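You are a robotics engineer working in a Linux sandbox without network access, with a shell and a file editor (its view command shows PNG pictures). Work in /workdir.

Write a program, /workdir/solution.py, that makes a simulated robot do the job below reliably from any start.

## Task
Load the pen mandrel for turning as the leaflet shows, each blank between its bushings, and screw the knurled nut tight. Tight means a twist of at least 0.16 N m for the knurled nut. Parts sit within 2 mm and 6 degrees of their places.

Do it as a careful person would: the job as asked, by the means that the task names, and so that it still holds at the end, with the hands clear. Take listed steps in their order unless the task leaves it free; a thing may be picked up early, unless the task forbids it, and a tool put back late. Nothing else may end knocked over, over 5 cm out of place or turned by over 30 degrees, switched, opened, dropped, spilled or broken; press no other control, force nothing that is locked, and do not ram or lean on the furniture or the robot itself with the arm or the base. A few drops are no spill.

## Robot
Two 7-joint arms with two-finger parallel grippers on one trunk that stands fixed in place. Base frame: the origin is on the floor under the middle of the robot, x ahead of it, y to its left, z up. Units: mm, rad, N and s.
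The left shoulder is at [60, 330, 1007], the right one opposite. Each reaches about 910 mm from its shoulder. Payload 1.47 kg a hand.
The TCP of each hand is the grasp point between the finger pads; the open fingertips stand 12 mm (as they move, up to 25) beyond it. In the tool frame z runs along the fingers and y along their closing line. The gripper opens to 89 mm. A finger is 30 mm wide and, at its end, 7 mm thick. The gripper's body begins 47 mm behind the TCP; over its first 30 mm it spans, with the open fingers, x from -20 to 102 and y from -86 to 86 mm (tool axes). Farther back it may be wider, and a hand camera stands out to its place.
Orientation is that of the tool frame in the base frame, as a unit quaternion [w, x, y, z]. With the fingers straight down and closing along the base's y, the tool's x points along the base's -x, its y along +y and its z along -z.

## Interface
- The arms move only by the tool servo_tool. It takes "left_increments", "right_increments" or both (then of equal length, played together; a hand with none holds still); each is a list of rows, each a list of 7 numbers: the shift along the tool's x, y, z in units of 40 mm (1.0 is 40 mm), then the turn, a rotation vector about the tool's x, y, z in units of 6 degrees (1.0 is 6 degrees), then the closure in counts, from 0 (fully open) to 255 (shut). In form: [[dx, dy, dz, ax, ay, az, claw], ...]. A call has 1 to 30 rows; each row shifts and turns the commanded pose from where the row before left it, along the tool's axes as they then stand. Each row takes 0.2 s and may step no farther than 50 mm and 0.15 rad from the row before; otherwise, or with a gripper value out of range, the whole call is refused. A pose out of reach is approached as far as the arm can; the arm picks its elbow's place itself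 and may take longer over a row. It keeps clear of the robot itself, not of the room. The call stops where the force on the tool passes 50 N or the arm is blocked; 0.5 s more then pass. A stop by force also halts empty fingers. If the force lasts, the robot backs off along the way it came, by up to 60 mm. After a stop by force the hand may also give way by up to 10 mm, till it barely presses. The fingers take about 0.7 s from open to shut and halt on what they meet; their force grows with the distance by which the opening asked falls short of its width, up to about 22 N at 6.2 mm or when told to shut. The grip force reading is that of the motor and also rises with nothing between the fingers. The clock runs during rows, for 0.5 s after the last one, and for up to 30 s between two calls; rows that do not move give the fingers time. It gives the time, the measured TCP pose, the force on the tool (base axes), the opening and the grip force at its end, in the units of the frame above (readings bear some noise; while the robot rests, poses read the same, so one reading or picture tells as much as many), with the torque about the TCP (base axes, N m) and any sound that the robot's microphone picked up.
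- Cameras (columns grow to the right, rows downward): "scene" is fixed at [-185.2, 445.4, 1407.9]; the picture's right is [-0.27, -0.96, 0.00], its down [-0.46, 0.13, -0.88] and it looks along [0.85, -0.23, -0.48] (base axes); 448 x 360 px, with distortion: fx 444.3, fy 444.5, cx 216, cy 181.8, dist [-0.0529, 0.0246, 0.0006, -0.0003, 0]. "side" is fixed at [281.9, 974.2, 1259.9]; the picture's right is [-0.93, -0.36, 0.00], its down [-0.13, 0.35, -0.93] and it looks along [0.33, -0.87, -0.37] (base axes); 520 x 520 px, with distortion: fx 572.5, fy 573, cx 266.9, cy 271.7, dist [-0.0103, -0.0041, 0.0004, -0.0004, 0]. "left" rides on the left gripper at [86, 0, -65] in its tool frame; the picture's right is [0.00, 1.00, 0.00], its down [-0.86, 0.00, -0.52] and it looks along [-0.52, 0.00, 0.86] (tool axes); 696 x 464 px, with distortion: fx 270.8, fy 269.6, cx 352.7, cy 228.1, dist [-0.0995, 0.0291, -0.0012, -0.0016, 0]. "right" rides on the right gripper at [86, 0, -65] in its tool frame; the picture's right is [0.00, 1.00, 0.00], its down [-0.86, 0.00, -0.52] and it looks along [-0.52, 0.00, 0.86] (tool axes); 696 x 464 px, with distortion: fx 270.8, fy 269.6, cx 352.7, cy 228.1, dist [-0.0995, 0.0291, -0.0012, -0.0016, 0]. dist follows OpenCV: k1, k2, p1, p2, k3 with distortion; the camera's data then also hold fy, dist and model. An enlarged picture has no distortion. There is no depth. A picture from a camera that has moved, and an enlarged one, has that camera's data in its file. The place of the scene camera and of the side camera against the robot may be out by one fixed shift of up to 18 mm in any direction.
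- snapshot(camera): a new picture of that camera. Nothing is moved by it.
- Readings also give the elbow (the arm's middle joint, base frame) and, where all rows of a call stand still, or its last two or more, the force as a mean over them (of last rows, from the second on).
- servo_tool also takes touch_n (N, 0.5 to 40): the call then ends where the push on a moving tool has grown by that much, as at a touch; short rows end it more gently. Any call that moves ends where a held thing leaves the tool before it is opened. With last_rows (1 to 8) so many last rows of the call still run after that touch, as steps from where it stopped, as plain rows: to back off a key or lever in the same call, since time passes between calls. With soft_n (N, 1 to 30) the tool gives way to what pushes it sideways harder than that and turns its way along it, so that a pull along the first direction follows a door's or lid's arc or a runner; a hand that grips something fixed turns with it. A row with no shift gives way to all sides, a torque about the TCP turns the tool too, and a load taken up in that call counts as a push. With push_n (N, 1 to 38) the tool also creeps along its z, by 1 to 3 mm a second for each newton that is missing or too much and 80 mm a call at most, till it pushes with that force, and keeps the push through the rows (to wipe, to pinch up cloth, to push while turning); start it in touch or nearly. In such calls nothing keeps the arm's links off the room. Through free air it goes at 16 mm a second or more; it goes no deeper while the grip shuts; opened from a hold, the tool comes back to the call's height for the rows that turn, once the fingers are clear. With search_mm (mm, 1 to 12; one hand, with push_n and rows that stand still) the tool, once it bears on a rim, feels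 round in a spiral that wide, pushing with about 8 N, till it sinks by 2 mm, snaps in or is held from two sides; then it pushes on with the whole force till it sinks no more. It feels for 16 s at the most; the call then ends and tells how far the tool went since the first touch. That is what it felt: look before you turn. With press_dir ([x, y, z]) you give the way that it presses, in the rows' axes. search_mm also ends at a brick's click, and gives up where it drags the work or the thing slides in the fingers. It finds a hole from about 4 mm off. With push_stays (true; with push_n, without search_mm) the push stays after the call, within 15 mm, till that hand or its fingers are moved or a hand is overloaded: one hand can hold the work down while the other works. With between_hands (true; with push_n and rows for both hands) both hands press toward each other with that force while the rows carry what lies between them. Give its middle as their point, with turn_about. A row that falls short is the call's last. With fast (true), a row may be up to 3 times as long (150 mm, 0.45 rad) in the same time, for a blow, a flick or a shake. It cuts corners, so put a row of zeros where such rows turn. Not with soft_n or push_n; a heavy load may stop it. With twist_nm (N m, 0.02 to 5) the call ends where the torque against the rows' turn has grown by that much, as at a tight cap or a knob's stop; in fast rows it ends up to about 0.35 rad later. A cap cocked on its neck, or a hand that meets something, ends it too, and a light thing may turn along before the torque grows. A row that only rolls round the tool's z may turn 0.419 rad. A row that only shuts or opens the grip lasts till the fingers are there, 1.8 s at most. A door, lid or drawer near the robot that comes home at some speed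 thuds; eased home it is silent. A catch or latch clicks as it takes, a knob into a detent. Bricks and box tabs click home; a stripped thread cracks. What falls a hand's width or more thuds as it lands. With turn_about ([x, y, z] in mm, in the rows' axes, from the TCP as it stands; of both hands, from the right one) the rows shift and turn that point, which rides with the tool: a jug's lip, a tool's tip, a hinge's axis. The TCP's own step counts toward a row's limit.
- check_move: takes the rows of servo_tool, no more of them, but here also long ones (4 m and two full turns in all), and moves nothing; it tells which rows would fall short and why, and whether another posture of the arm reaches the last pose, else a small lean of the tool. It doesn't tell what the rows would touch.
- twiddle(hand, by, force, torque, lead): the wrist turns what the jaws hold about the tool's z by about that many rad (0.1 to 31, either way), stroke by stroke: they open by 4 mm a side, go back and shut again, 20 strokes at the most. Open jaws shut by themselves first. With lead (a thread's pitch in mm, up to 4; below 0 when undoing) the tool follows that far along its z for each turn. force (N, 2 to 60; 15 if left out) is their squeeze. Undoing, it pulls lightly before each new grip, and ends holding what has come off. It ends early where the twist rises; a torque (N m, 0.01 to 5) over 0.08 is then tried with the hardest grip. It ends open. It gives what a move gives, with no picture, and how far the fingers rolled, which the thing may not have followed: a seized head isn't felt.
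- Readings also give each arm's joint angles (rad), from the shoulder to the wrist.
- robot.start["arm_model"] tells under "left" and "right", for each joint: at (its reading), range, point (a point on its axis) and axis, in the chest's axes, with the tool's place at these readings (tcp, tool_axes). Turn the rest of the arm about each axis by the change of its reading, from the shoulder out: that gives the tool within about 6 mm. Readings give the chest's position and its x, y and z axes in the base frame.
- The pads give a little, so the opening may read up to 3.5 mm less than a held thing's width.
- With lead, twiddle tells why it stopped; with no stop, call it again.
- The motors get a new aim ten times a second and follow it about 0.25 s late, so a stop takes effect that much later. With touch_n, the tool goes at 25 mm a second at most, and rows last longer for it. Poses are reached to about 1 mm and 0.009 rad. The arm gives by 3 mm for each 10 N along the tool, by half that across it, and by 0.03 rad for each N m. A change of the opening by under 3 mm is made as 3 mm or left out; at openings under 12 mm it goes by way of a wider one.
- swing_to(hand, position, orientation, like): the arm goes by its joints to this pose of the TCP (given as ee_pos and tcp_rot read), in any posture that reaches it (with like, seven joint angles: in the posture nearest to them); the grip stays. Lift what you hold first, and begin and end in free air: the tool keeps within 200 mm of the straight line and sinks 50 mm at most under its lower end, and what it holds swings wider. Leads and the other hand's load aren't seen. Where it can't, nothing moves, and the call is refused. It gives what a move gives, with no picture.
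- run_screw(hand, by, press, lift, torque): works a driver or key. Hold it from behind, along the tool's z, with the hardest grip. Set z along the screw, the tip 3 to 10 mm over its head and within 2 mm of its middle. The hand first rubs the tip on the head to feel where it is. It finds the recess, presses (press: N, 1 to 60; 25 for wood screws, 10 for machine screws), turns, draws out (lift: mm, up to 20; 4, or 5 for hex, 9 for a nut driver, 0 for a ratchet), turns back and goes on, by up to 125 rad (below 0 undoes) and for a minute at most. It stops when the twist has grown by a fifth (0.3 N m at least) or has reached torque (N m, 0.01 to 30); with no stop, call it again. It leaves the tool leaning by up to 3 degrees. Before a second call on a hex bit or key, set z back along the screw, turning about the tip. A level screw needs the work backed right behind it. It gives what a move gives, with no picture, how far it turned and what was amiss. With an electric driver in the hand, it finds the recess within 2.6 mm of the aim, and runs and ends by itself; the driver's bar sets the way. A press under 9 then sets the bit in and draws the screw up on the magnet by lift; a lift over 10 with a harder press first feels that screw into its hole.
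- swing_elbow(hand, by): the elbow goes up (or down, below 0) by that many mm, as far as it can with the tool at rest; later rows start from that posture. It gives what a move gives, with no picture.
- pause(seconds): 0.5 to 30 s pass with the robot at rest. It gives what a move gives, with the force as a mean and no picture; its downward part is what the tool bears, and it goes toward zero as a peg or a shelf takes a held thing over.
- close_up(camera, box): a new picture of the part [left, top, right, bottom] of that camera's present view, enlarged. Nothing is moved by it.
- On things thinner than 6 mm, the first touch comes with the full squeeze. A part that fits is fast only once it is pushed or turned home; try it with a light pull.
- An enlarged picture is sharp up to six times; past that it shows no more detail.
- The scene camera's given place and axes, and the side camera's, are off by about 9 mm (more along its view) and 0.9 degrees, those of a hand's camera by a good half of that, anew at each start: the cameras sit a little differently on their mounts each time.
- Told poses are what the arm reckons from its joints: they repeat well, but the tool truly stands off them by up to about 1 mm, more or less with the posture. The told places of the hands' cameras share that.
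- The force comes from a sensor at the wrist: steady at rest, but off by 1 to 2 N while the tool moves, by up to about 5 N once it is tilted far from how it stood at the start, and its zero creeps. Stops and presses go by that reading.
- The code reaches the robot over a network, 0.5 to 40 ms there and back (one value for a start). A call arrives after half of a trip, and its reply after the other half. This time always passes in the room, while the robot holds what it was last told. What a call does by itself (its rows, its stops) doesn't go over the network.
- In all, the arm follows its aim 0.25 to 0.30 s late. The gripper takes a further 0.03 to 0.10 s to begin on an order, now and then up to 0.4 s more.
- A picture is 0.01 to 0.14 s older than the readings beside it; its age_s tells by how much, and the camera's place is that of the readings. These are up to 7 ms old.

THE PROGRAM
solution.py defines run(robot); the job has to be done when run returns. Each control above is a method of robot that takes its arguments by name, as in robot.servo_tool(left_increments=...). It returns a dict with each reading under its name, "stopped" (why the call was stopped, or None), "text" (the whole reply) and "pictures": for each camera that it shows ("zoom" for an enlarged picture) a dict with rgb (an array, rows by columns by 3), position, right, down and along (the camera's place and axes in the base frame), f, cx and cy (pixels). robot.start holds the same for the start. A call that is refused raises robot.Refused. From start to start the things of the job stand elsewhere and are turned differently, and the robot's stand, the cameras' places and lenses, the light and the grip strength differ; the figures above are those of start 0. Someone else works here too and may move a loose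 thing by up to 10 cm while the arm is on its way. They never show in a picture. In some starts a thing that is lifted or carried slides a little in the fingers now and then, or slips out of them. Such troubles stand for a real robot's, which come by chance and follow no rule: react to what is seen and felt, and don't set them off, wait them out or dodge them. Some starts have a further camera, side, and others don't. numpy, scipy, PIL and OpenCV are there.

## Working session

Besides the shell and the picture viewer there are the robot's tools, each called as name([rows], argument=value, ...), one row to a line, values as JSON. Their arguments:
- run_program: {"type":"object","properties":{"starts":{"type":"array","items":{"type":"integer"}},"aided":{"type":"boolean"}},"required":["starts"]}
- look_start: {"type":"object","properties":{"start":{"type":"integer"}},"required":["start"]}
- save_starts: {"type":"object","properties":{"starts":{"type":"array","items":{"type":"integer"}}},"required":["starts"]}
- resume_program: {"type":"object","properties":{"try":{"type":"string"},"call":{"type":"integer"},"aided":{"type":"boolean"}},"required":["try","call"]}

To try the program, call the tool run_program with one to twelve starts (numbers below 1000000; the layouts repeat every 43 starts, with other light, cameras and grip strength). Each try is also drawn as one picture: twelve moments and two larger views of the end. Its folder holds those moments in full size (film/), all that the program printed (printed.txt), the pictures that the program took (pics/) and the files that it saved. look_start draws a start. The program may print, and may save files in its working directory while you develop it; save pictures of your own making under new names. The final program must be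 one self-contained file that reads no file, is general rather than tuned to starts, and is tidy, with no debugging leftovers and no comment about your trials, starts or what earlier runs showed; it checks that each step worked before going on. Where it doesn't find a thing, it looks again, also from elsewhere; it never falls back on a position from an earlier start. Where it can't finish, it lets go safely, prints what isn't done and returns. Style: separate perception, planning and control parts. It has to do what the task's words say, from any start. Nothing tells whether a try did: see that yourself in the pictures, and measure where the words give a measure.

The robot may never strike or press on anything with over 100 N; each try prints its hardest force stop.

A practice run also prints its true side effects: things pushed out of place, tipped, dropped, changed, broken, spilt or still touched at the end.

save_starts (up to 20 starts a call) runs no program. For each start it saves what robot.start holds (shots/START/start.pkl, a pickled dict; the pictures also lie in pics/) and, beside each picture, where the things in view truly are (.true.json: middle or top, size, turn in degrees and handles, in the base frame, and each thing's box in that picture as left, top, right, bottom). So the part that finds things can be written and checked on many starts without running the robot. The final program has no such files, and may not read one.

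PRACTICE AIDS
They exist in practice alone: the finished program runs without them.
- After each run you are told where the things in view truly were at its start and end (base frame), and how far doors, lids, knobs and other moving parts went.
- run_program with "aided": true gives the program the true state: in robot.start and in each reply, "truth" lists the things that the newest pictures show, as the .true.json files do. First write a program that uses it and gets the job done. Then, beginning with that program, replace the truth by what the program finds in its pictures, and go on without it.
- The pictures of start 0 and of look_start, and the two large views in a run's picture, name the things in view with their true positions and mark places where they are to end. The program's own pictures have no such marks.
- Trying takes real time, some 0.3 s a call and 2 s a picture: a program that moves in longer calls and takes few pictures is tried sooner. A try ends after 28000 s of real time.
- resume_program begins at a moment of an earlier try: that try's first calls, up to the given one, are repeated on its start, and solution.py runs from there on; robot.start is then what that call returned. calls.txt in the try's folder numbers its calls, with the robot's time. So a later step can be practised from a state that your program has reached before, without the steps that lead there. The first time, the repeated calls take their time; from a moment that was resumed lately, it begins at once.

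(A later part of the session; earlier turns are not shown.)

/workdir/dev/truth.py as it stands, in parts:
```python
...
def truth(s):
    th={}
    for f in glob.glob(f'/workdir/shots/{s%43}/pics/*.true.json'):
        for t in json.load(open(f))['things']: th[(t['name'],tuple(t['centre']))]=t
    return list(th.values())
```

```bash
cd /workdir && cat src/30_pictures.py src/32_mandrel.py
```

```text
# ======================================================================================
# Perception: pictures, and fitting models to their edges
# ======================================================================================

class Picture:
    """A picture with its camera. `mount` corrects the told camera pose; `blinds` are boxes in the way."""

    def __init__(self, shot, mount=np.zeros(6), blinds=()):
        self.shot, self.blinds = shot, blinds
        self.rgb = np.asarray(shot["rgb"])
        told = Pose(shot["position"], np.stack([shot["right"], shot["down"], shot["along"]], 1))
        self.camera = told.nudged(mount, told.R)
        self.eye = self.camera.p

    def remounted(self, mount):
        return Picture(self.shot, mount, self.blinds)

    def project(self, points):
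        local = self.camera.to_local(points)
        depth = np.maximum(local[..., 2], 1e-3)
        x, y = local[..., 0] / depth, local[..., 1] / depth
        if "dist" in self.shot:
            k1, k2, p1, p2, k3 = self.shot["dist"]
            rr = np.minimum(x * x + y * y, 9.0)
            gain = 1 + rr * (k1 + rr * (k2 + rr * k3))
            x, y = (x * gain + 2 * p1 * x * y + p2 * (rr + 2 * x * x),
                    y * gain + 2 * p2 * x * y + p1 * (rr + 2 * y * y))
        f = self.shot["f"]
        return np.stack([self.shot["cx"] + f * x, self.shot["cy"] + self.shot.get("fy", f) * y], -1)

    def scale(self, point):
        """Pixels to the millimetre at that point."""
        return self.shot["f"] / max(self.camera.to_local(point)[2], 1.0)

    def frames(self, points, border=3):
        local, pixel = self.camera.to_local(points), self.project(points)
        size = np.array(self.rgb.shape[1::-1])
        ahead = local[..., 2] > 0.5 * np.linalg.norm(local, axis=-1)
        return ahead & ((pixel > border) & (pixel < size - 1 - border)).all(-1)

    def shows(self, points, border=3):
        seen = self.frames(points, border)
        for box in self.blinds:
            seen &= ~box.hides(points, self.eye)
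        return seen

    @staticmethod
    def sample(image, pixels):
        flat = pixels.reshape(-1, 2).astype(np.float32)
        padded = np.pad(flat, ((0, -len(flat) % 1024), (0, 0))).reshape(-1, 1024, 2)
        values = cv2.remap(image, padded, None, cv2.INTER_LINEAR, borderMode=cv2.BORDER_REPLICATE)
        return values.reshape(-1, *image.shape[2:])[:len(flat)].reshape(*pixels.shape[:-1], *image.shape[2:])

    @cached_property
    def smooth(self):
        return cv2.GaussianBlur(self.rgb.astype(np.float32), (0, 0), 0.9)

    def colours(self, points):
        return self.sample(self.smooth, self.project(points))

    @cached_property
    def slopes(self):
        """The colour gradient's tensor (xx, xy, yy), on a scale that lifts dark edges."""
        tone = 100 * np.log(self.smooth + 25)
        grey = tone.mean(2, keepdims=True)
        tone = grey + 1.5 * (tone - grey)
        gx, gy = (cv2.Sobel(tone, cv2.CV_32F, dx, 1 - dx, scale=0.125) for dx in (1, 0))
        return np.stack([(gx * gx).mean(2), (gx * gy).mean(2), (gy * gy).mean(2)], -1)

    def edge_strength(self, pixels, normals):
        """How much more the colour changes across an edge with these normals than along it."""
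        xx, xy, yy = np.moveaxis(self.sample(self.slopes, pixels), -1, 0)
        nx, ny = normals[..., 0], normals[..., 1]
        across = np.maximum(xx * nx * nx + 2 * xy * nx * ny + yy * ny * ny, 0)
        return np.maximum(np.sqrt(across) - 1.5 * np.sqrt(np.maximum(xx + yy - across, 0)), 0)

    def outline(self, model, pose, step):
        """The model's visible edge points, in its own frame, and their normals in the picture."""
        local, tangents = model.edges(pose.to_local(self.eye), step)
        points = pose.to_world(local)
        along = self.project(points + 0.2 * tangents @ pose.R.T) - self.project(points)
        size = np.linalg.norm(along, axis=1)
        keep = self.shows(points) & (size > 0.06 * self.scale(pose.p))
        along = along[keep] / size[keep, None]
        return local[keep], np.stack([-along[:, 1], along[:, 0]], 1)


def evidence(strength):
    return strength / (strength + 1.5)


def edge_scores(model, pose, pictures, shifts=np.zeros((1, 3)), step=1.5):
    """For each shift of the pose, the share (0..1) of the model's edges that the pictures bear out."""
    total, count = np.zeros(len(shifts)), 0
    for picture in pictures:
        local, normals = picture.outline(model, pose, step)
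        if len(local):
            pixels = picture.project(pose.to_world(local) + shifts[:, None])
            total += evidence(picture.edge_strength(pixels, normals)).sum(1)
            count += len(local)
    return total / max(count, 20)


def search(model, poses, pictures, shifts, step=1.5):
    """The best of the poses, each tried at all shifts, and its score."""
    best = (-1.0, None)
    for pose in poses:
        scores = edge_scores(model, pose, pictures, shifts, step)
        if scores.max() > best[0]:
            best = (scores.max(), pose.shifted(shifts[scores.argmax()]))
    return best[1], best[0]


def nearest_edges(picture, pixels, normals, reach):
    """Offsets along the normals to the best edge within `reach` pixels, and how sure each is."""
    offsets = np.linspace(-reach, reach, 2 * int(np.ceil(1.5 * reach)) + 1)
    strength = picture.edge_strength(pixels[:, None] + offsets[:, None] * normals[:, None], normals[:, None])
    before, here, after = strength[:, :-2], strength[:, 1:-1], strength[:, 2:]
    merit = np.where((here >= before) & (here > after), evidence(here), 0) * np.exp(-0.7 * (offsets[1:-1] / reach) ** 2)
    rows, best = np.arange(len(pixels)), merit.argmax(1)
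    a, b, c = before[rows, best], here[rows, best], after[rows, best]
    fine = np.clip(0.5 * (a - c) / np.minimum(a - 2 * b + c, -1e-6), -0.5, 0.5)
    return offsets[best + 1] + fine * (offsets[1] - offsets[0]), merit[rows, best]


def refine(model, start, pictures, freedom, axes=np.eye(3), reaches=(1.5, 1.0, 0.6, 0.4), step=0.7):
    """Pull the model onto the pictures' edges. `freedom` gives the likely size of its three
    shifts and three turns in `axes`; `reaches` are the distances (mm) searched round by round."""
    freedom = np.maximum(np.asarray(freedom, float), 1e-6)
    change, probe = np.zeros(6), np.array([0.05] * 3 + [5e-4] * 3)
    for reach in reaches:
        pose, slopes, gaps, weights = start.nudged(change, axes), [], [], []
        probed = [start.nudged(change + d, axes) for d in np.diag(probe)]
        for picture in pictures:
            local, normals = picture.outline(model, pose, step)
            if len(local) < 5:
                continue
            scale, pixels = picture.scale(pose.p), picture.project(pose.to_world(local))
            offsets, sureness = nearest_edges(picture, pixels, normals, max(2.0, reach * scale))
            moves = np.stack([picture.project(other.to_world(local)) - pixels for other in probed], -1)
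            slopes.append((moves * normals[..., None]).sum(1) / probe / scale)
            gaps.append(offsets / scale)
            weights.append(sureness ** 2 / (0.15 ** 2 + (1.0 / scale) ** 2))
        if not gaps:
            break
        slopes, gaps, weights = np.concatenate(slopes) * freedom, np.concatenate(gaps), np.concatenate(weights)
        update = np.zeros(6)
        for softness in (1.0, 0.5, 0.3, 0.3, 0.3):
            w = weights / (1 + ((gaps - slopes @ update) / (softness * reach)) ** 2) ** 2
            update = np.linalg.solve(slopes.T @ (w[:, None] * slopes) + np.eye(6), slopes.T @ (w * gaps) - change / freedom)
        change = change + update * freedom
    return start.nudged(change, axes)


def warmth(rgb):
    """Positive for wood and brass, near zero for grey, negative for the blue bench."""
    return (rgb[..., 0] - rgb[..., 2]) / (rgb[..., 0] + rgb[..., 2] + 16)


class Plan:
    """A raster on a level plane: rows run along the frame's x, columns along its y."""

    def __init__(self, frame, half_x, half_y, step):
        xs, ys = span(half_x, step), span(half_y, step)
        self.frame, self.step = frame, step
        self.local = grid(xs, ys, [0]).reshape(len(xs), len(ys), 3)
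        self.points = frame.to_world(self.local)

    def view(self, picture, lift=0.0):
        """The picture's colours on the raster, and where it has any."""
        points = self.points + lift * UP
        return picture.colours(points), picture.frames(points)


def convolved(image, kernel):
    return cv2.filter2D(image.astype(np.float32), -1, (kernel / kernel.sum()).astype(np.float32), borderType=cv2.BORDER_CONSTANT)


def kernel_axes(half, step, yaw):
    """Coordinates of a kernel's cells along and across a direction."""
    x, y = np.meshgrid(span(half, step), span(half, step), indexing="ij")
    return x * np.cos(yaw) + y * np.sin(yaw), y * np.cos(yaw) - x * np.sin(yaw)


# ======================================================================================
# Perception: the mandrel, and the hand camera's true mounting
# ======================================================================================

def spot_mandrel(pictures, centre, half_x, half_y, step=4.0):
    """Rough poses of the mandrel's base, best first: an orange rectangle on blue with a dark middle."""
    plan = Plan(Pose([centre[0], centre[1], BENCH_HEIGHT + Mandrel.BASE_THICKNESS]), half_x, half_y, step)
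    yaws, (a, b) = deg(np.arange(0, 180, 7.5)), Mandrel.BASE
    votes = np.zeros((len(yaws), *plan.points.shape[:2]), np.float32)
    for picture in pictures:
        rgb, seen = plan.view(picture)
        orange = np.clip((warmth(rgb) - 0.1) / 0.2, 0, 1) * seen
        blue = np.clip(0.3 - warmth(rgb) / 0.12, 0, 1) * seen
        for vote, yaw in zip(votes, yaws):
            u, v = np.abs(kernel_axes(100, step, yaw))
            wood = convolved(orange, (u < a - 2) & (v < b - 2) & (np.hypot(u, v) > 22))
            middle = convolved(orange, np.hypot(u, v) < 12)
            around = convolved(blue - orange, (u < a + 20) & (v < b + 20) & ((u > a + 2) | (v > b + 2)))
            vote += ndimage.gaussian_filter(wood ** 2 * np.clip(wood - middle + 0.2, 0, 0.7) * np.clip(around + 0.2, 0, 1), 4 / step)
    best, found = votes.max(0), []
    while best.max() > 0.04 and len(found) < 3:
        cell = np.unravel_index(best.argmax(), best.shape)
        found.append(yawed(plan.points[cell], yaws[votes[(slice(None), *cell)].argmax()]))
        best[np.linalg.norm(plan.points - plan.points[cell], axis=-1) < 90] = 0
    return found


def fit_mandrel(picture, guess, slack):
    """The mandrel's pose as this one picture shows it, searched within `slack` mm of the guess; None if absent."""
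    turns = span(deg(slack), deg(1.0))
    shifts = grid(span(slack, 1.0), span(slack, 1.0), span(slack * 0.7, 4.0))
    pose, _ = search(Mandrel, [guess.nudged(np.r_[0, 0, 0, 0, 0, turn]) for turn in turns], [picture], shifts, step=4.0)
    pose = refine(Mandrel, pose, [picture], [3, 3, 6, 0.003, 0.003, 0.02], reaches=(2.0, 1.5, 1.0, 0.7))
    tip, score = find_tip(picture, pose, 3.0)
    if score < 0.3:
        return None
    pose = refine(Mandrel, aimed_at(pose, tip, picture.eye), [picture], [2, 2, 2, 0.01, 0.01, 0.02], reaches=(0.8, 0.5, 0.4))
    return pose if edge_scores(Mandrel, pose, [picture])[0] > 0.5 else None


def aimed_at(mandrel, tip, eye):
    """The mandrel tilted about its foot until its tip lies at the given one, as seen from the eye."""
    axis = mandrel.R[:, 2]
    return Pose(mandrel.p, rotation(np.cross(axis, unit(tip - mandrel.p))) @ mandrel.R)


def find_tip(picture, mandrel, slack):
    """Where the rod's end shows, taken at its known height, and how well."""
    guess = Pose(mandrel.to_world(Mandrel.LANDMARKS[-1]))
    pose, _ = search(RodTip, [guess], [picture], grid(span(slack, 0.15), span(slack, 0.15), [0]))
    pose = refine(RodTip, pose, [picture], [0.5, 0.5, 0, 0, 0, 0], reaches=(0.3, 0.2))
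    return pose.p, edge_scores(RodTip, pose, [picture])[0]


def calibrate(sightings):
    """From (picture, mandrel pose in it) pairs: the one upright mandrel and the camera mount that
    explain them all, and the misfit (mm) of each picture."""
    marks = [picture.project(pose.to_world(Mandrel.LANDMARKS)) for picture, pose in sightings]
    first = sightings[0][1]

    def misfits(x):
        points = yawed(x[:3], x[3]).to_world(Mandrel.LANDMARKS)
        return np.array([(picture.remounted(x[4:]).project(points) - mark) / picture.scale(points.mean(0))
                         for (picture, _), mark in zip(sightings, marks)])

    def residuals(x):
        return np.r_[misfits(x).ravel() / 0.3, x[4:7] / 5, x[7:] / 0.01]

    x = least_squares(residuals, np.r_[first.p, first.yaw, np.zeros(6)], loss="soft_l1", x_scale=[1, 1, 1, .01] + [1] * 3 + [.005] * 3).x
    return yawed(x[:3], x[3]), x[4:], np.sqrt((misfits(x) ** 2).mean((1, 2)))
```

```bash
cd /workdir && cat src/40_kinematics.py src/50_control.py dev/e5.py dev/build.sh dev/truth.py
```

```text
# ======================================================================================
# Planning: the arm's reach and postures
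# ======================================================================================

class Chain:
    """The kinematics of one arm."""
    WRIST_BACK = 247.0                                          # from the TCP along the tool
    MARGIN = np.array([0.3, 0.2, 0.3, 0.22, 0.3, 0.25, 0.3])    # kept from each joint's ends
    POSTURE = np.array([0, 0, 4e-4, 0, 4e-5, 0, 0])             # how firmly each joint is drawn to zero

    def __init__(self, model, chest_position, chest_axes):
        chest = Pose(chest_position, np.array(chest_axes, float).T)
        self.points, self.axes = chest.to_world(model["point"]), np.array(model["axis"]) @ chest.R.T
        self.tool = chest @ Pose(model["tcp"], np.array(model["tool_axes"], float).T)
        self.at, self.limits = np.array(model["at"]), np.array(model["range"])
        self.shoulder = self.points[0]

    def forward(self, joints):
        """A point on each joint's axis, the axes, and the tool's pose."""
        R, p, points, axes = np.eye(3), np.zeros(3), [], []
        for point, axis, angle in zip(self.points, self.axes, joints - self.at):
            points.append(R @ point + p)
            axes.append(R @ axis)
            R = R @ rotation(axis * angle)
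            p = points[-1] - R @ point
        return np.array(points), np.array(axes), Pose(p, R) @ self.tool

    def outward(self, point):
        return azimuth_of(point - self.shoulder)

    def seed(self, pose):
        """Joint angles of the elbow-up posture, roughly right for the pose."""
        joints = np.array([0.0, 0.4, 0.0, 1.6, 0.0, 1.0, 0.0])
        wrist = pose.to_world([0, 0, -self.WRIST_BACK])
        joints[0] = self.outward(wrist) * np.sign(self.axes[0, 2])
        _, axes, tool = self.forward(joints)
        joints[6] = wrap(hand_azimuth(pose) - self.outward(wrist)) * -np.sign(axes[6] @ tool.R[:, 2])
        return joints

    def solve(self, pose, joints=None):
        """Joint angles for the pose with the elbow up, clear of the joints' ends; None if there are none."""
        joints = self.seed(pose) if joints is None else joints.copy()
        low, high = self.limits[:, 0] + self.MARGIN, self.limits[:, 1] - self.MARGIN
        for _ in range(40):
            points, axes, tool = self.forward(joints)
            error = np.r_[(pose.p - tool.p) / 300, rotation_vector(pose.R @ tool.R.T)]
            jacobian = np.vstack([np.cross(axes, tool.p - points).T / 300, axes.T])
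            step = np.linalg.solve(jacobian.T @ jacobian + np.diag(self.POSTURE + 2e-4), jacobian.T @ error - self.POSTURE * joints)
            joints = np.clip(joints + step * min(1.0, 0.4 / max(np.abs(step).max(), 1e-9)), low, high)
            if np.abs(step).max() < 2e-3:
                break
        return joints if np.linalg.norm(error) < 0.006 else None


def hand_azimuth(pose):
    return azimuth_of(np.cross(UP, pose.R[:, 1]))


def viewpoint(target, distance, azimuth, tilt, slant=0.0):
    """A tool pose whose camera is at that distance from the target, looking `slant` off straight down toward the azimuth."""
    R = facing(azimuth, tilt)
    eye = target - distance * (np.sin(slant) * heading(azimuth) - np.cos(slant) * UP)
    return Pose(eye - R @ CAMERA_IN_TOOL.p, R)


# ======================================================================================
# Control
# ======================================================================================

class Trouble(Exception):
    """A step did not work out."""


def quaternion_matrix(q):
    w, vector = q[0], np.array(q[1:], float)
    size = np.linalg.norm(vector)
    return rotation(vector / max(size, 1e-9) * 2 * np.arctan2(size, w))


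def matrix_quaternion(R):
    vector = rotation_vector(R)
    angle = np.linalg.norm(vector)
    return [float(np.cos(angle / 2)), *(vector / max(angle, 1e-9) * np.sin(angle / 2)).tolist()]


class Arm:
    """One arm with its gripper and camera."""
    ROW_SHIFT, ROW_TURN = 40.0, deg(6)     # the units of servo_tool's rows

    def __init__(self, robot, side):
        self.robot, self.side = robot, side
        self.chain = Chain(robot.start["arm_model"][side], robot.start["chest position"], robot.start["chest axes"])
        self.lens = {key: value for key, value in robot.start["pictures"][side].items() if key != "rgb"}
        self.size = np.array(np.shape(robot.start["pictures"][side]["rgb"])[1::-1])
        self.mount = np.zeros(6)
        self.claw = 0
        self.read(robot.start)
        self.aim = self.pose

    def read(self, reply):
        def value(name):
            return np.array(reply[f"{self.side}_{name}"], float)
        self.reply = reply
        self.pose = Pose(value("ee_pos"), quaternion_matrix(value("tcp_rot")))
        self.joints, self.opening = value("joint angles"), float(value("opening"))
        self.force = value("mean force" if f"{self.side}_mean force" in reply else "ft_force")
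        self.torque = value("torque")

    def call(self, control, **arguments):
        """A control other than servo_tool that may move this arm."""
        self.read(getattr(self.robot, control)(hand=self.side, **arguments))
        self.aim = self.pose
        return self.reply

    # ---- motion

    def rows(self, waypoints, step, turn):
        rows, last = [], self.aim
        for pose in waypoints:
            shift, spin = pose.p - last.p, rotation_vector(last.R.T @ pose.R)
            count = int(max(1, np.ceil(np.linalg.norm(shift) / step), np.ceil(np.linalg.norm(spin) / turn)))
            for k in range(count):
                axes = last.R @ rotation(spin * k / count)
                rows.append([*(axes.T @ shift / count / self.ROW_SHIFT).tolist(), *(spin / count / self.ROW_TURN).tolist(), self.claw])
            last = pose
        return rows

    def play(self, rows, **options):
        """Runs the rows; True if none was stopped or fell short."""
        for first in range(0, len(rows), 30):
            self.read(self.robot.servo_tool(**{f"{self.side}_increments": rows[first:first + 30]}, **options))
            if self.reply["stopped"] or any("out of reach" in key for key in self.reply):
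                return False
        return True

    def move(self, *waypoints, step=40.0, turn=0.13, **options):
        """Straight through the waypoints; True if the last was reached without a stop."""
        still = [] if options else [[0.0] * 6 + [self.claw]]
        arrived = self.play(self.rows(waypoints, step, turn) + still, **options)
        self.aim = waypoints[-1] if arrived else self.pose
        return arrived

    def swing(self, pose, joints):
        """By the joints to a pose in free air; True if the arm got there."""
        try:
            self.call("swing_to", position=pose.p.tolist(), orientation=matrix_quaternion(pose.R), like=joints.tolist())
        except self.robot.Refused as e:
            print('REFUSED',e)
            return False
        return not self.reply["stopped"] and np.linalg.norm(self.pose.p - pose.p) < 10

    def settle(self, target, tolerance=0.35):
        """To the target in free air, correcting sideways misses."""
        for _ in range(4):
            if not self.move(target.shifted(3 * UP), target):
                return False
            miss = self.pose.p - target.p
            if np.hypot(miss[0], miss[1]) < tolerance:
                break
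            self.aim = Pose(self.pose.p, self.pose.R if np.linalg.norm(miss) > 1.5 else self.aim.R)
        return True

    def can_follow(self, waypoints):
        reply = self.robot.check_move(**{f"{self.side}_increments": self.rows(waypoints, 1000.0, 1.0)})
        return "fall short" not in reply["text"]

    def set_opening(self, opening):
        self.claw = int(np.clip(round(255 * (1 - opening / FULL_OPENING)), 0, 255))
        self.play([[0.0] * 6 + [self.claw]] * 2)

    # ---- pictures

    def blinds(self):
        return [Box(self.pose @ box.pose, box.half + 1.5) for box in finger_boxes(self.opening)]

    def snapshot(self):
        return Picture(self.robot.snapshot(camera=self.side)["pictures"][self.side], self.mount, self.blinds())

    def close_up(self, point, zoom):
        """An enlarged picture about a point, as near to its middle as the camera's view allows."""
        camera = self.pose @ CAMERA_IN_TOOL
        view = dict(self.lens, rgb=np.zeros((1, 1, 3)), position=camera.p, **dict(zip(("right", "down", "along"), camera.R.T)))
        half = self.size / zoom / 2
        middle = np.clip(Picture(view, self.mount).project(point), half, self.size - half)
        reply = self.robot.close_up(camera=self.side, box=[*(middle - half).tolist(), *(middle + half).tolist()])
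        return Picture(reply["pictures"]["zoom"], self.mount, self.blinds())

import pickle
TRAVEL_HEIGHT=290
def travel(arm,goal,height):
    q=arm.chain.solve(goal)
    if q is None: print('no ik'); return
    ok=arm.swing(goal,q)
    print('travel',ok,np.round(arm.pose.p-goal.p,1),np.round(q,2),np.round(arm.joints-q,2),arm.reply[arm.side+'_elbow'],arm.reply['t'])
    if not ok: print(arm.reply['text'])
def run(robot):
    guess=spot_mandrel([Picture(p) for p in robot.start['pictures'].values()],(650,0),450,750)[0]
    arm=Arm(robot,'left' if guess.p[1]>0 else 'right')
    out=arm.chain.outward(guess.p); H=guess.p[2]+TRAVEL_HEIGHT
    seen=[]; dump=dict(cal=[],survey=[])
    for i,(az,tilt,slant) in enumerate([(0,20,-5),(60,40,5),(0,50,8),(-60,40,5),(-60,0,-10),(60,0,-10)]):
        travel(arm,viewpoint(guess.p,400,out+deg(az),deg(tilt),deg(slant)),H)
        pic=arm.close_up(guess.p+50*UP,3); dump['cal'].append((pic.shot,arm.pose.p,arm.pose.R,arm.opening))
        m=fit_mandrel(pic,guess,20 if i==0 else 10)
        print(i,None if m is None else (np.round(m.p,2),np.degrees(m.yaw)))
        if m is not None: seen.append((pic,m)); guess=yawed(m.p,m.yaw)
    M,arm.mount,mis=calibrate(seen); print('cal',M.p,np.degrees(M.yaw),arm.mount,mis)
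    if M.R[:,1]@heading(out)<0: M=yawed(M.p,M.yaw+np.pi)
    dump['M']=(M.p,M.R); dump['mount']=arm.mount
    back=azimuth_of(M.R[:,1])
    for u in (190,0,-190):
        travel(arm,viewpoint(M.to_world([u,-40,-20]),410,back,deg(17),0),H)
        pic=arm.snapshot(); dump['survey'].append((pic.shot,arm.pose.p,arm.pose.R,arm.opening))
        for du in (-150,150):
            for v in (-110,70):
                pic=arm.close_up(M.to_world([u+du*(0.8 if u==0 or du*u<0 else 0.5),v,-10]),2.6); dump['survey'].append((pic.shot,arm.pose.p,arm.pose.R,arm.opening))
    pickle.dump(dump,open('survey.pkl','wb'))
#!/bin/bash
# build.sh [extra files]: concatenates the sources
cd /workdir; cat src/*.py > dev/core.py; cat src/*.py "$@" > solution.py
import json,glob,numpy as np
def truth(s):
    th={}
    for f in glob.glob(f'/workdir/shots/{s%43}/pics/*.true.json'):
        for t in json.load(open(f))['things']: th[(t['name'],tuple(t['centre']))]=t
    return list(th.values())
```

```bash
cd /workdir && cat mont.py && cat runs/011_start0/printed.txt && ls runs/011_start0/pics | head -50 && python3 -c "
import sys; sys.path.insert(0,'dev')
from truth import truth
for t in truth(0): print(t)
"
```

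```text
import sys,cv2,numpy as np
out=sys.argv[1]; cols=int(sys.argv[2]); w=int(sys.argv[3])
ims=[]
for f in sys.argv[4:]:
    im=cv2.imread(f)
    if im is None: continue
    h=int(im.shape[0]*w/im.shape[1])
    im=cv2.resize(im,(w,h),interpolation=cv2.INTER_AREA if w<im.shape[1] else cv2.INTER_CUBIC)
    cv2.putText(im,f[-28:],(3,12),cv2.FONT_HERSHEY_SIMPLEX,0.4,(0,255,255),1)
    ims.append(im)
H=max(i.shape[0] for i in ims)
ims=[np.pad(i,((0,H-i.shape[0]),(0,0),(0,0))) for i in ims]
while len(ims)%cols: ims.append(np.zeros_like(ims[0]))
cv2.imwrite(out,np.vstack([np.hstack(ims[i:i+cols]) for i in range(0,len(ims),cols)]))
travel True [ 0.1 -0.2  0.1] [ 0.03  0.1  -0.    1.78  0.    0.91  0.  ] [-0.05  0.    0.05 -0.   -0.01  0.    0.01] [140.8, 328.9, 1292.9] 5.0
0 (array([656.57, 308.2 , 749.37]), np.float64(135.13757737837582))
travel True [ 0.2 -0.   0.1] [ 0.38  0.18 -0.01  1.76 -0.75  1.18  1.67] [-0.07  0.    0.08 -0.   -0.01  0.01  0.01] [158.0, 295.0, 1286.0] 10.4
1 (array([659.44, 302.67, 746.4 ]), np.float64(134.90131507065996))
travel True [-0.   0.2  0.3] [ 0.01 -0.2   0.02  2.49 -0.12 -0.03  0.12] [-0.01 -0.    0.01 -0.   -0.01  0.01  0.01] [53.1, 329.0, 1305.0] 13.3
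2 (array([655.37, 309.25, 746.34]), np.float64(134.9275495324832))
travel True [0.6 0.2 0.5] [-0.31  0.17  0.01  1.78  0.76  1.16 -1.67] [ 0.08  0.   -0.08 -0.    0.01  0.01 -0.  ] [157.1, 357.0, 1286.9] 16.4
3 (array([658.61, 315.55, 747.37]), np.float64(134.97311919635342))
travel True [0.3 0.3 0.2] [-0.    0.44 -0.    1.15 -0.    1.56 -1.08] [ 0.01 -0.   -0.01 -0.    0.   -0.   -0.  ] [231.0, 328.9, 1250.9] 18.2
4 (array([659.9 , 312.67, 750.61]), np.float64(135.14087722824007))
travel True [-0.4 -0.1  0.3] [ 0.05  0.44 -0.    1.13 -0.    1.57  1.07] [ 0.03  0.   -0.05 -0.    0.02  0.01 -0.01] [232.9, 317.9, 1249.0] 21.7
5 (array([660.98, 304.54, 749.96]), np.float64(135.24170153134736))
cal [662.98028813 309.16238402 745.724574  ] 135.19266346008635 [ 2.47127687e+00 -3.90856607e+00  3.14569889e+00  7.77354549e-03
 -7.89722824e-03 -3.59498829e-03] [0.24577448 0.22442294 0.44820635 0.34870914 0.19644524 0.33476923]
no ik
travel True [-0.2  0.2 -0.1] [ 0.28  0.08 -0.    1.77 -0.28  1.16  1.16] [-0.01 -0.    0.01  0.   -0.   -0.01  0.  ] [130.9, 309.9, 1295.1] 23.8
travel True [-0.7  0.1  0.2] [-0.   -0.45  0.01  2.31 -0.23  1.08  0.88] [-0.01 -0.    0.01  0.    0.01 -0.   -0.01] [-20.9, 328.1, 1293.2] 25.6
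000_left.json
000_left.png
000_right.json
000_right.png
000_scene.json
000_scene.png
000_side.json
000_side.png
002_zoom.json
002_zoom.png
006_zoom.json
006_zoom.png
008_zoom.json
008_zoom.png
011_zoom.json
011_zoom.png
013_zoom.json
013_zoom.png
016_zoom.json
016_zoom.png
017_left.json
017_left.png
018_zoom.json
018_zoom.png
019_zoom.json
019_zoom.png
020_zoom.json
020_zoom.png
021_zoom.json
021_zoom.png
023_left.json
023_left.png
024_zoom.json
024_zoom.png
025_zoom.json
025_zoom.png
026_zoom.json
026_zoom.png
027_zoom.json
027_zoom.png
029_left.json
029_left.png
030_zoom.json
030_zoom.png
031_zoom.json
031_zoom.png
032_zoom.json
032_zoom.png
033_zoom.json
033_zoom.png
{'name': 'spacer', 'centre': [503.0, 310.0, 737.0], 'size': [15.0, 14.0, 14.0], 'yaw': 5.0, 'tilt': 0, 'foot_top_z': [730.0, 744.0], 'box': [285, 188, 294, 197]}
{'name': 'steel bushing', 'centre': [477.0, 468.0, 754.0], 'size': [14.0, 13.0, 19.0], 'yaw': 27.0, 'tilt': 0, 'foot_top_z': [745.0, 764.0], 'box': [366, 178, 374, 187]}
{'name': 'long pen blank', 'centre': [732.0, 272.0, 753.0], 'size': [22.0, 22.0, 58.0], 'yaw': 45.0, 'tilt': 63, 'foot_top_z': [730.0, 776.0], 'box': [273, 276, 296, 292]}
{'name': 'brass bushing', 'centre': [496.0, 441.0, 758.0], 'size': [17.0, 16.0, 26.0], 'yaw': -68.0, 'tilt': 0, 'foot_top_z': [745.0, 771.0], 'box': [351, 187, 360, 198]}
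{'name': 'short pen blank', 'centre': [744.0, 165.0, 769.0], 'size': [22.0, 22.0, 48.0], 'yaw': -108.0, 'tilt': 0, 'foot_top_z': [745.0, 793.0], 'box': [230, 280, 248, 303]}
{'name': 'black bushing', 'centre': [523.0, 396.0, 754.0], 'size': [16.0, 15.0, 19.0], 'yaw': -45.0, 'tilt': 0, 'foot_top_z': [745.0, 764.0], 'box': [328, 201, 336, 211]}
{'name': 'spacer', 'centre': [473.0, 363.0, 737.0], 'size': [15.0, 14.0, 14.0], 'yaw': -66.0, 'tilt': 180, 'foot_top_z': [730.0, 744.0], 'box': [311, 173, 319, 183]}
{'name': 'knurled nut', 'centre': [559.0, 433.0, 752.0], 'size': [26.0, 26.0, 15.0], 'yaw': -45.0, 'tilt': 0, 'foot_top_z': [745.0, 760.0], 'box': [345, 215, 358, 228]}
```

View /workdir/start0/pics/000_scene.png

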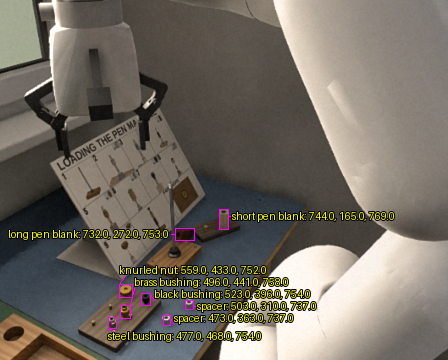

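```bash
cd /workdir && python3 mont.py v/a.png 3 660 runs/011_start0/pics/0{23,24,25,26,27,29,30,31,32}_*.png && python3 mont.py v/b.png 3 660 $(ls runs/011_start1/pics/*.png | tail -15 | head -12)
```

```text
(no output)
```

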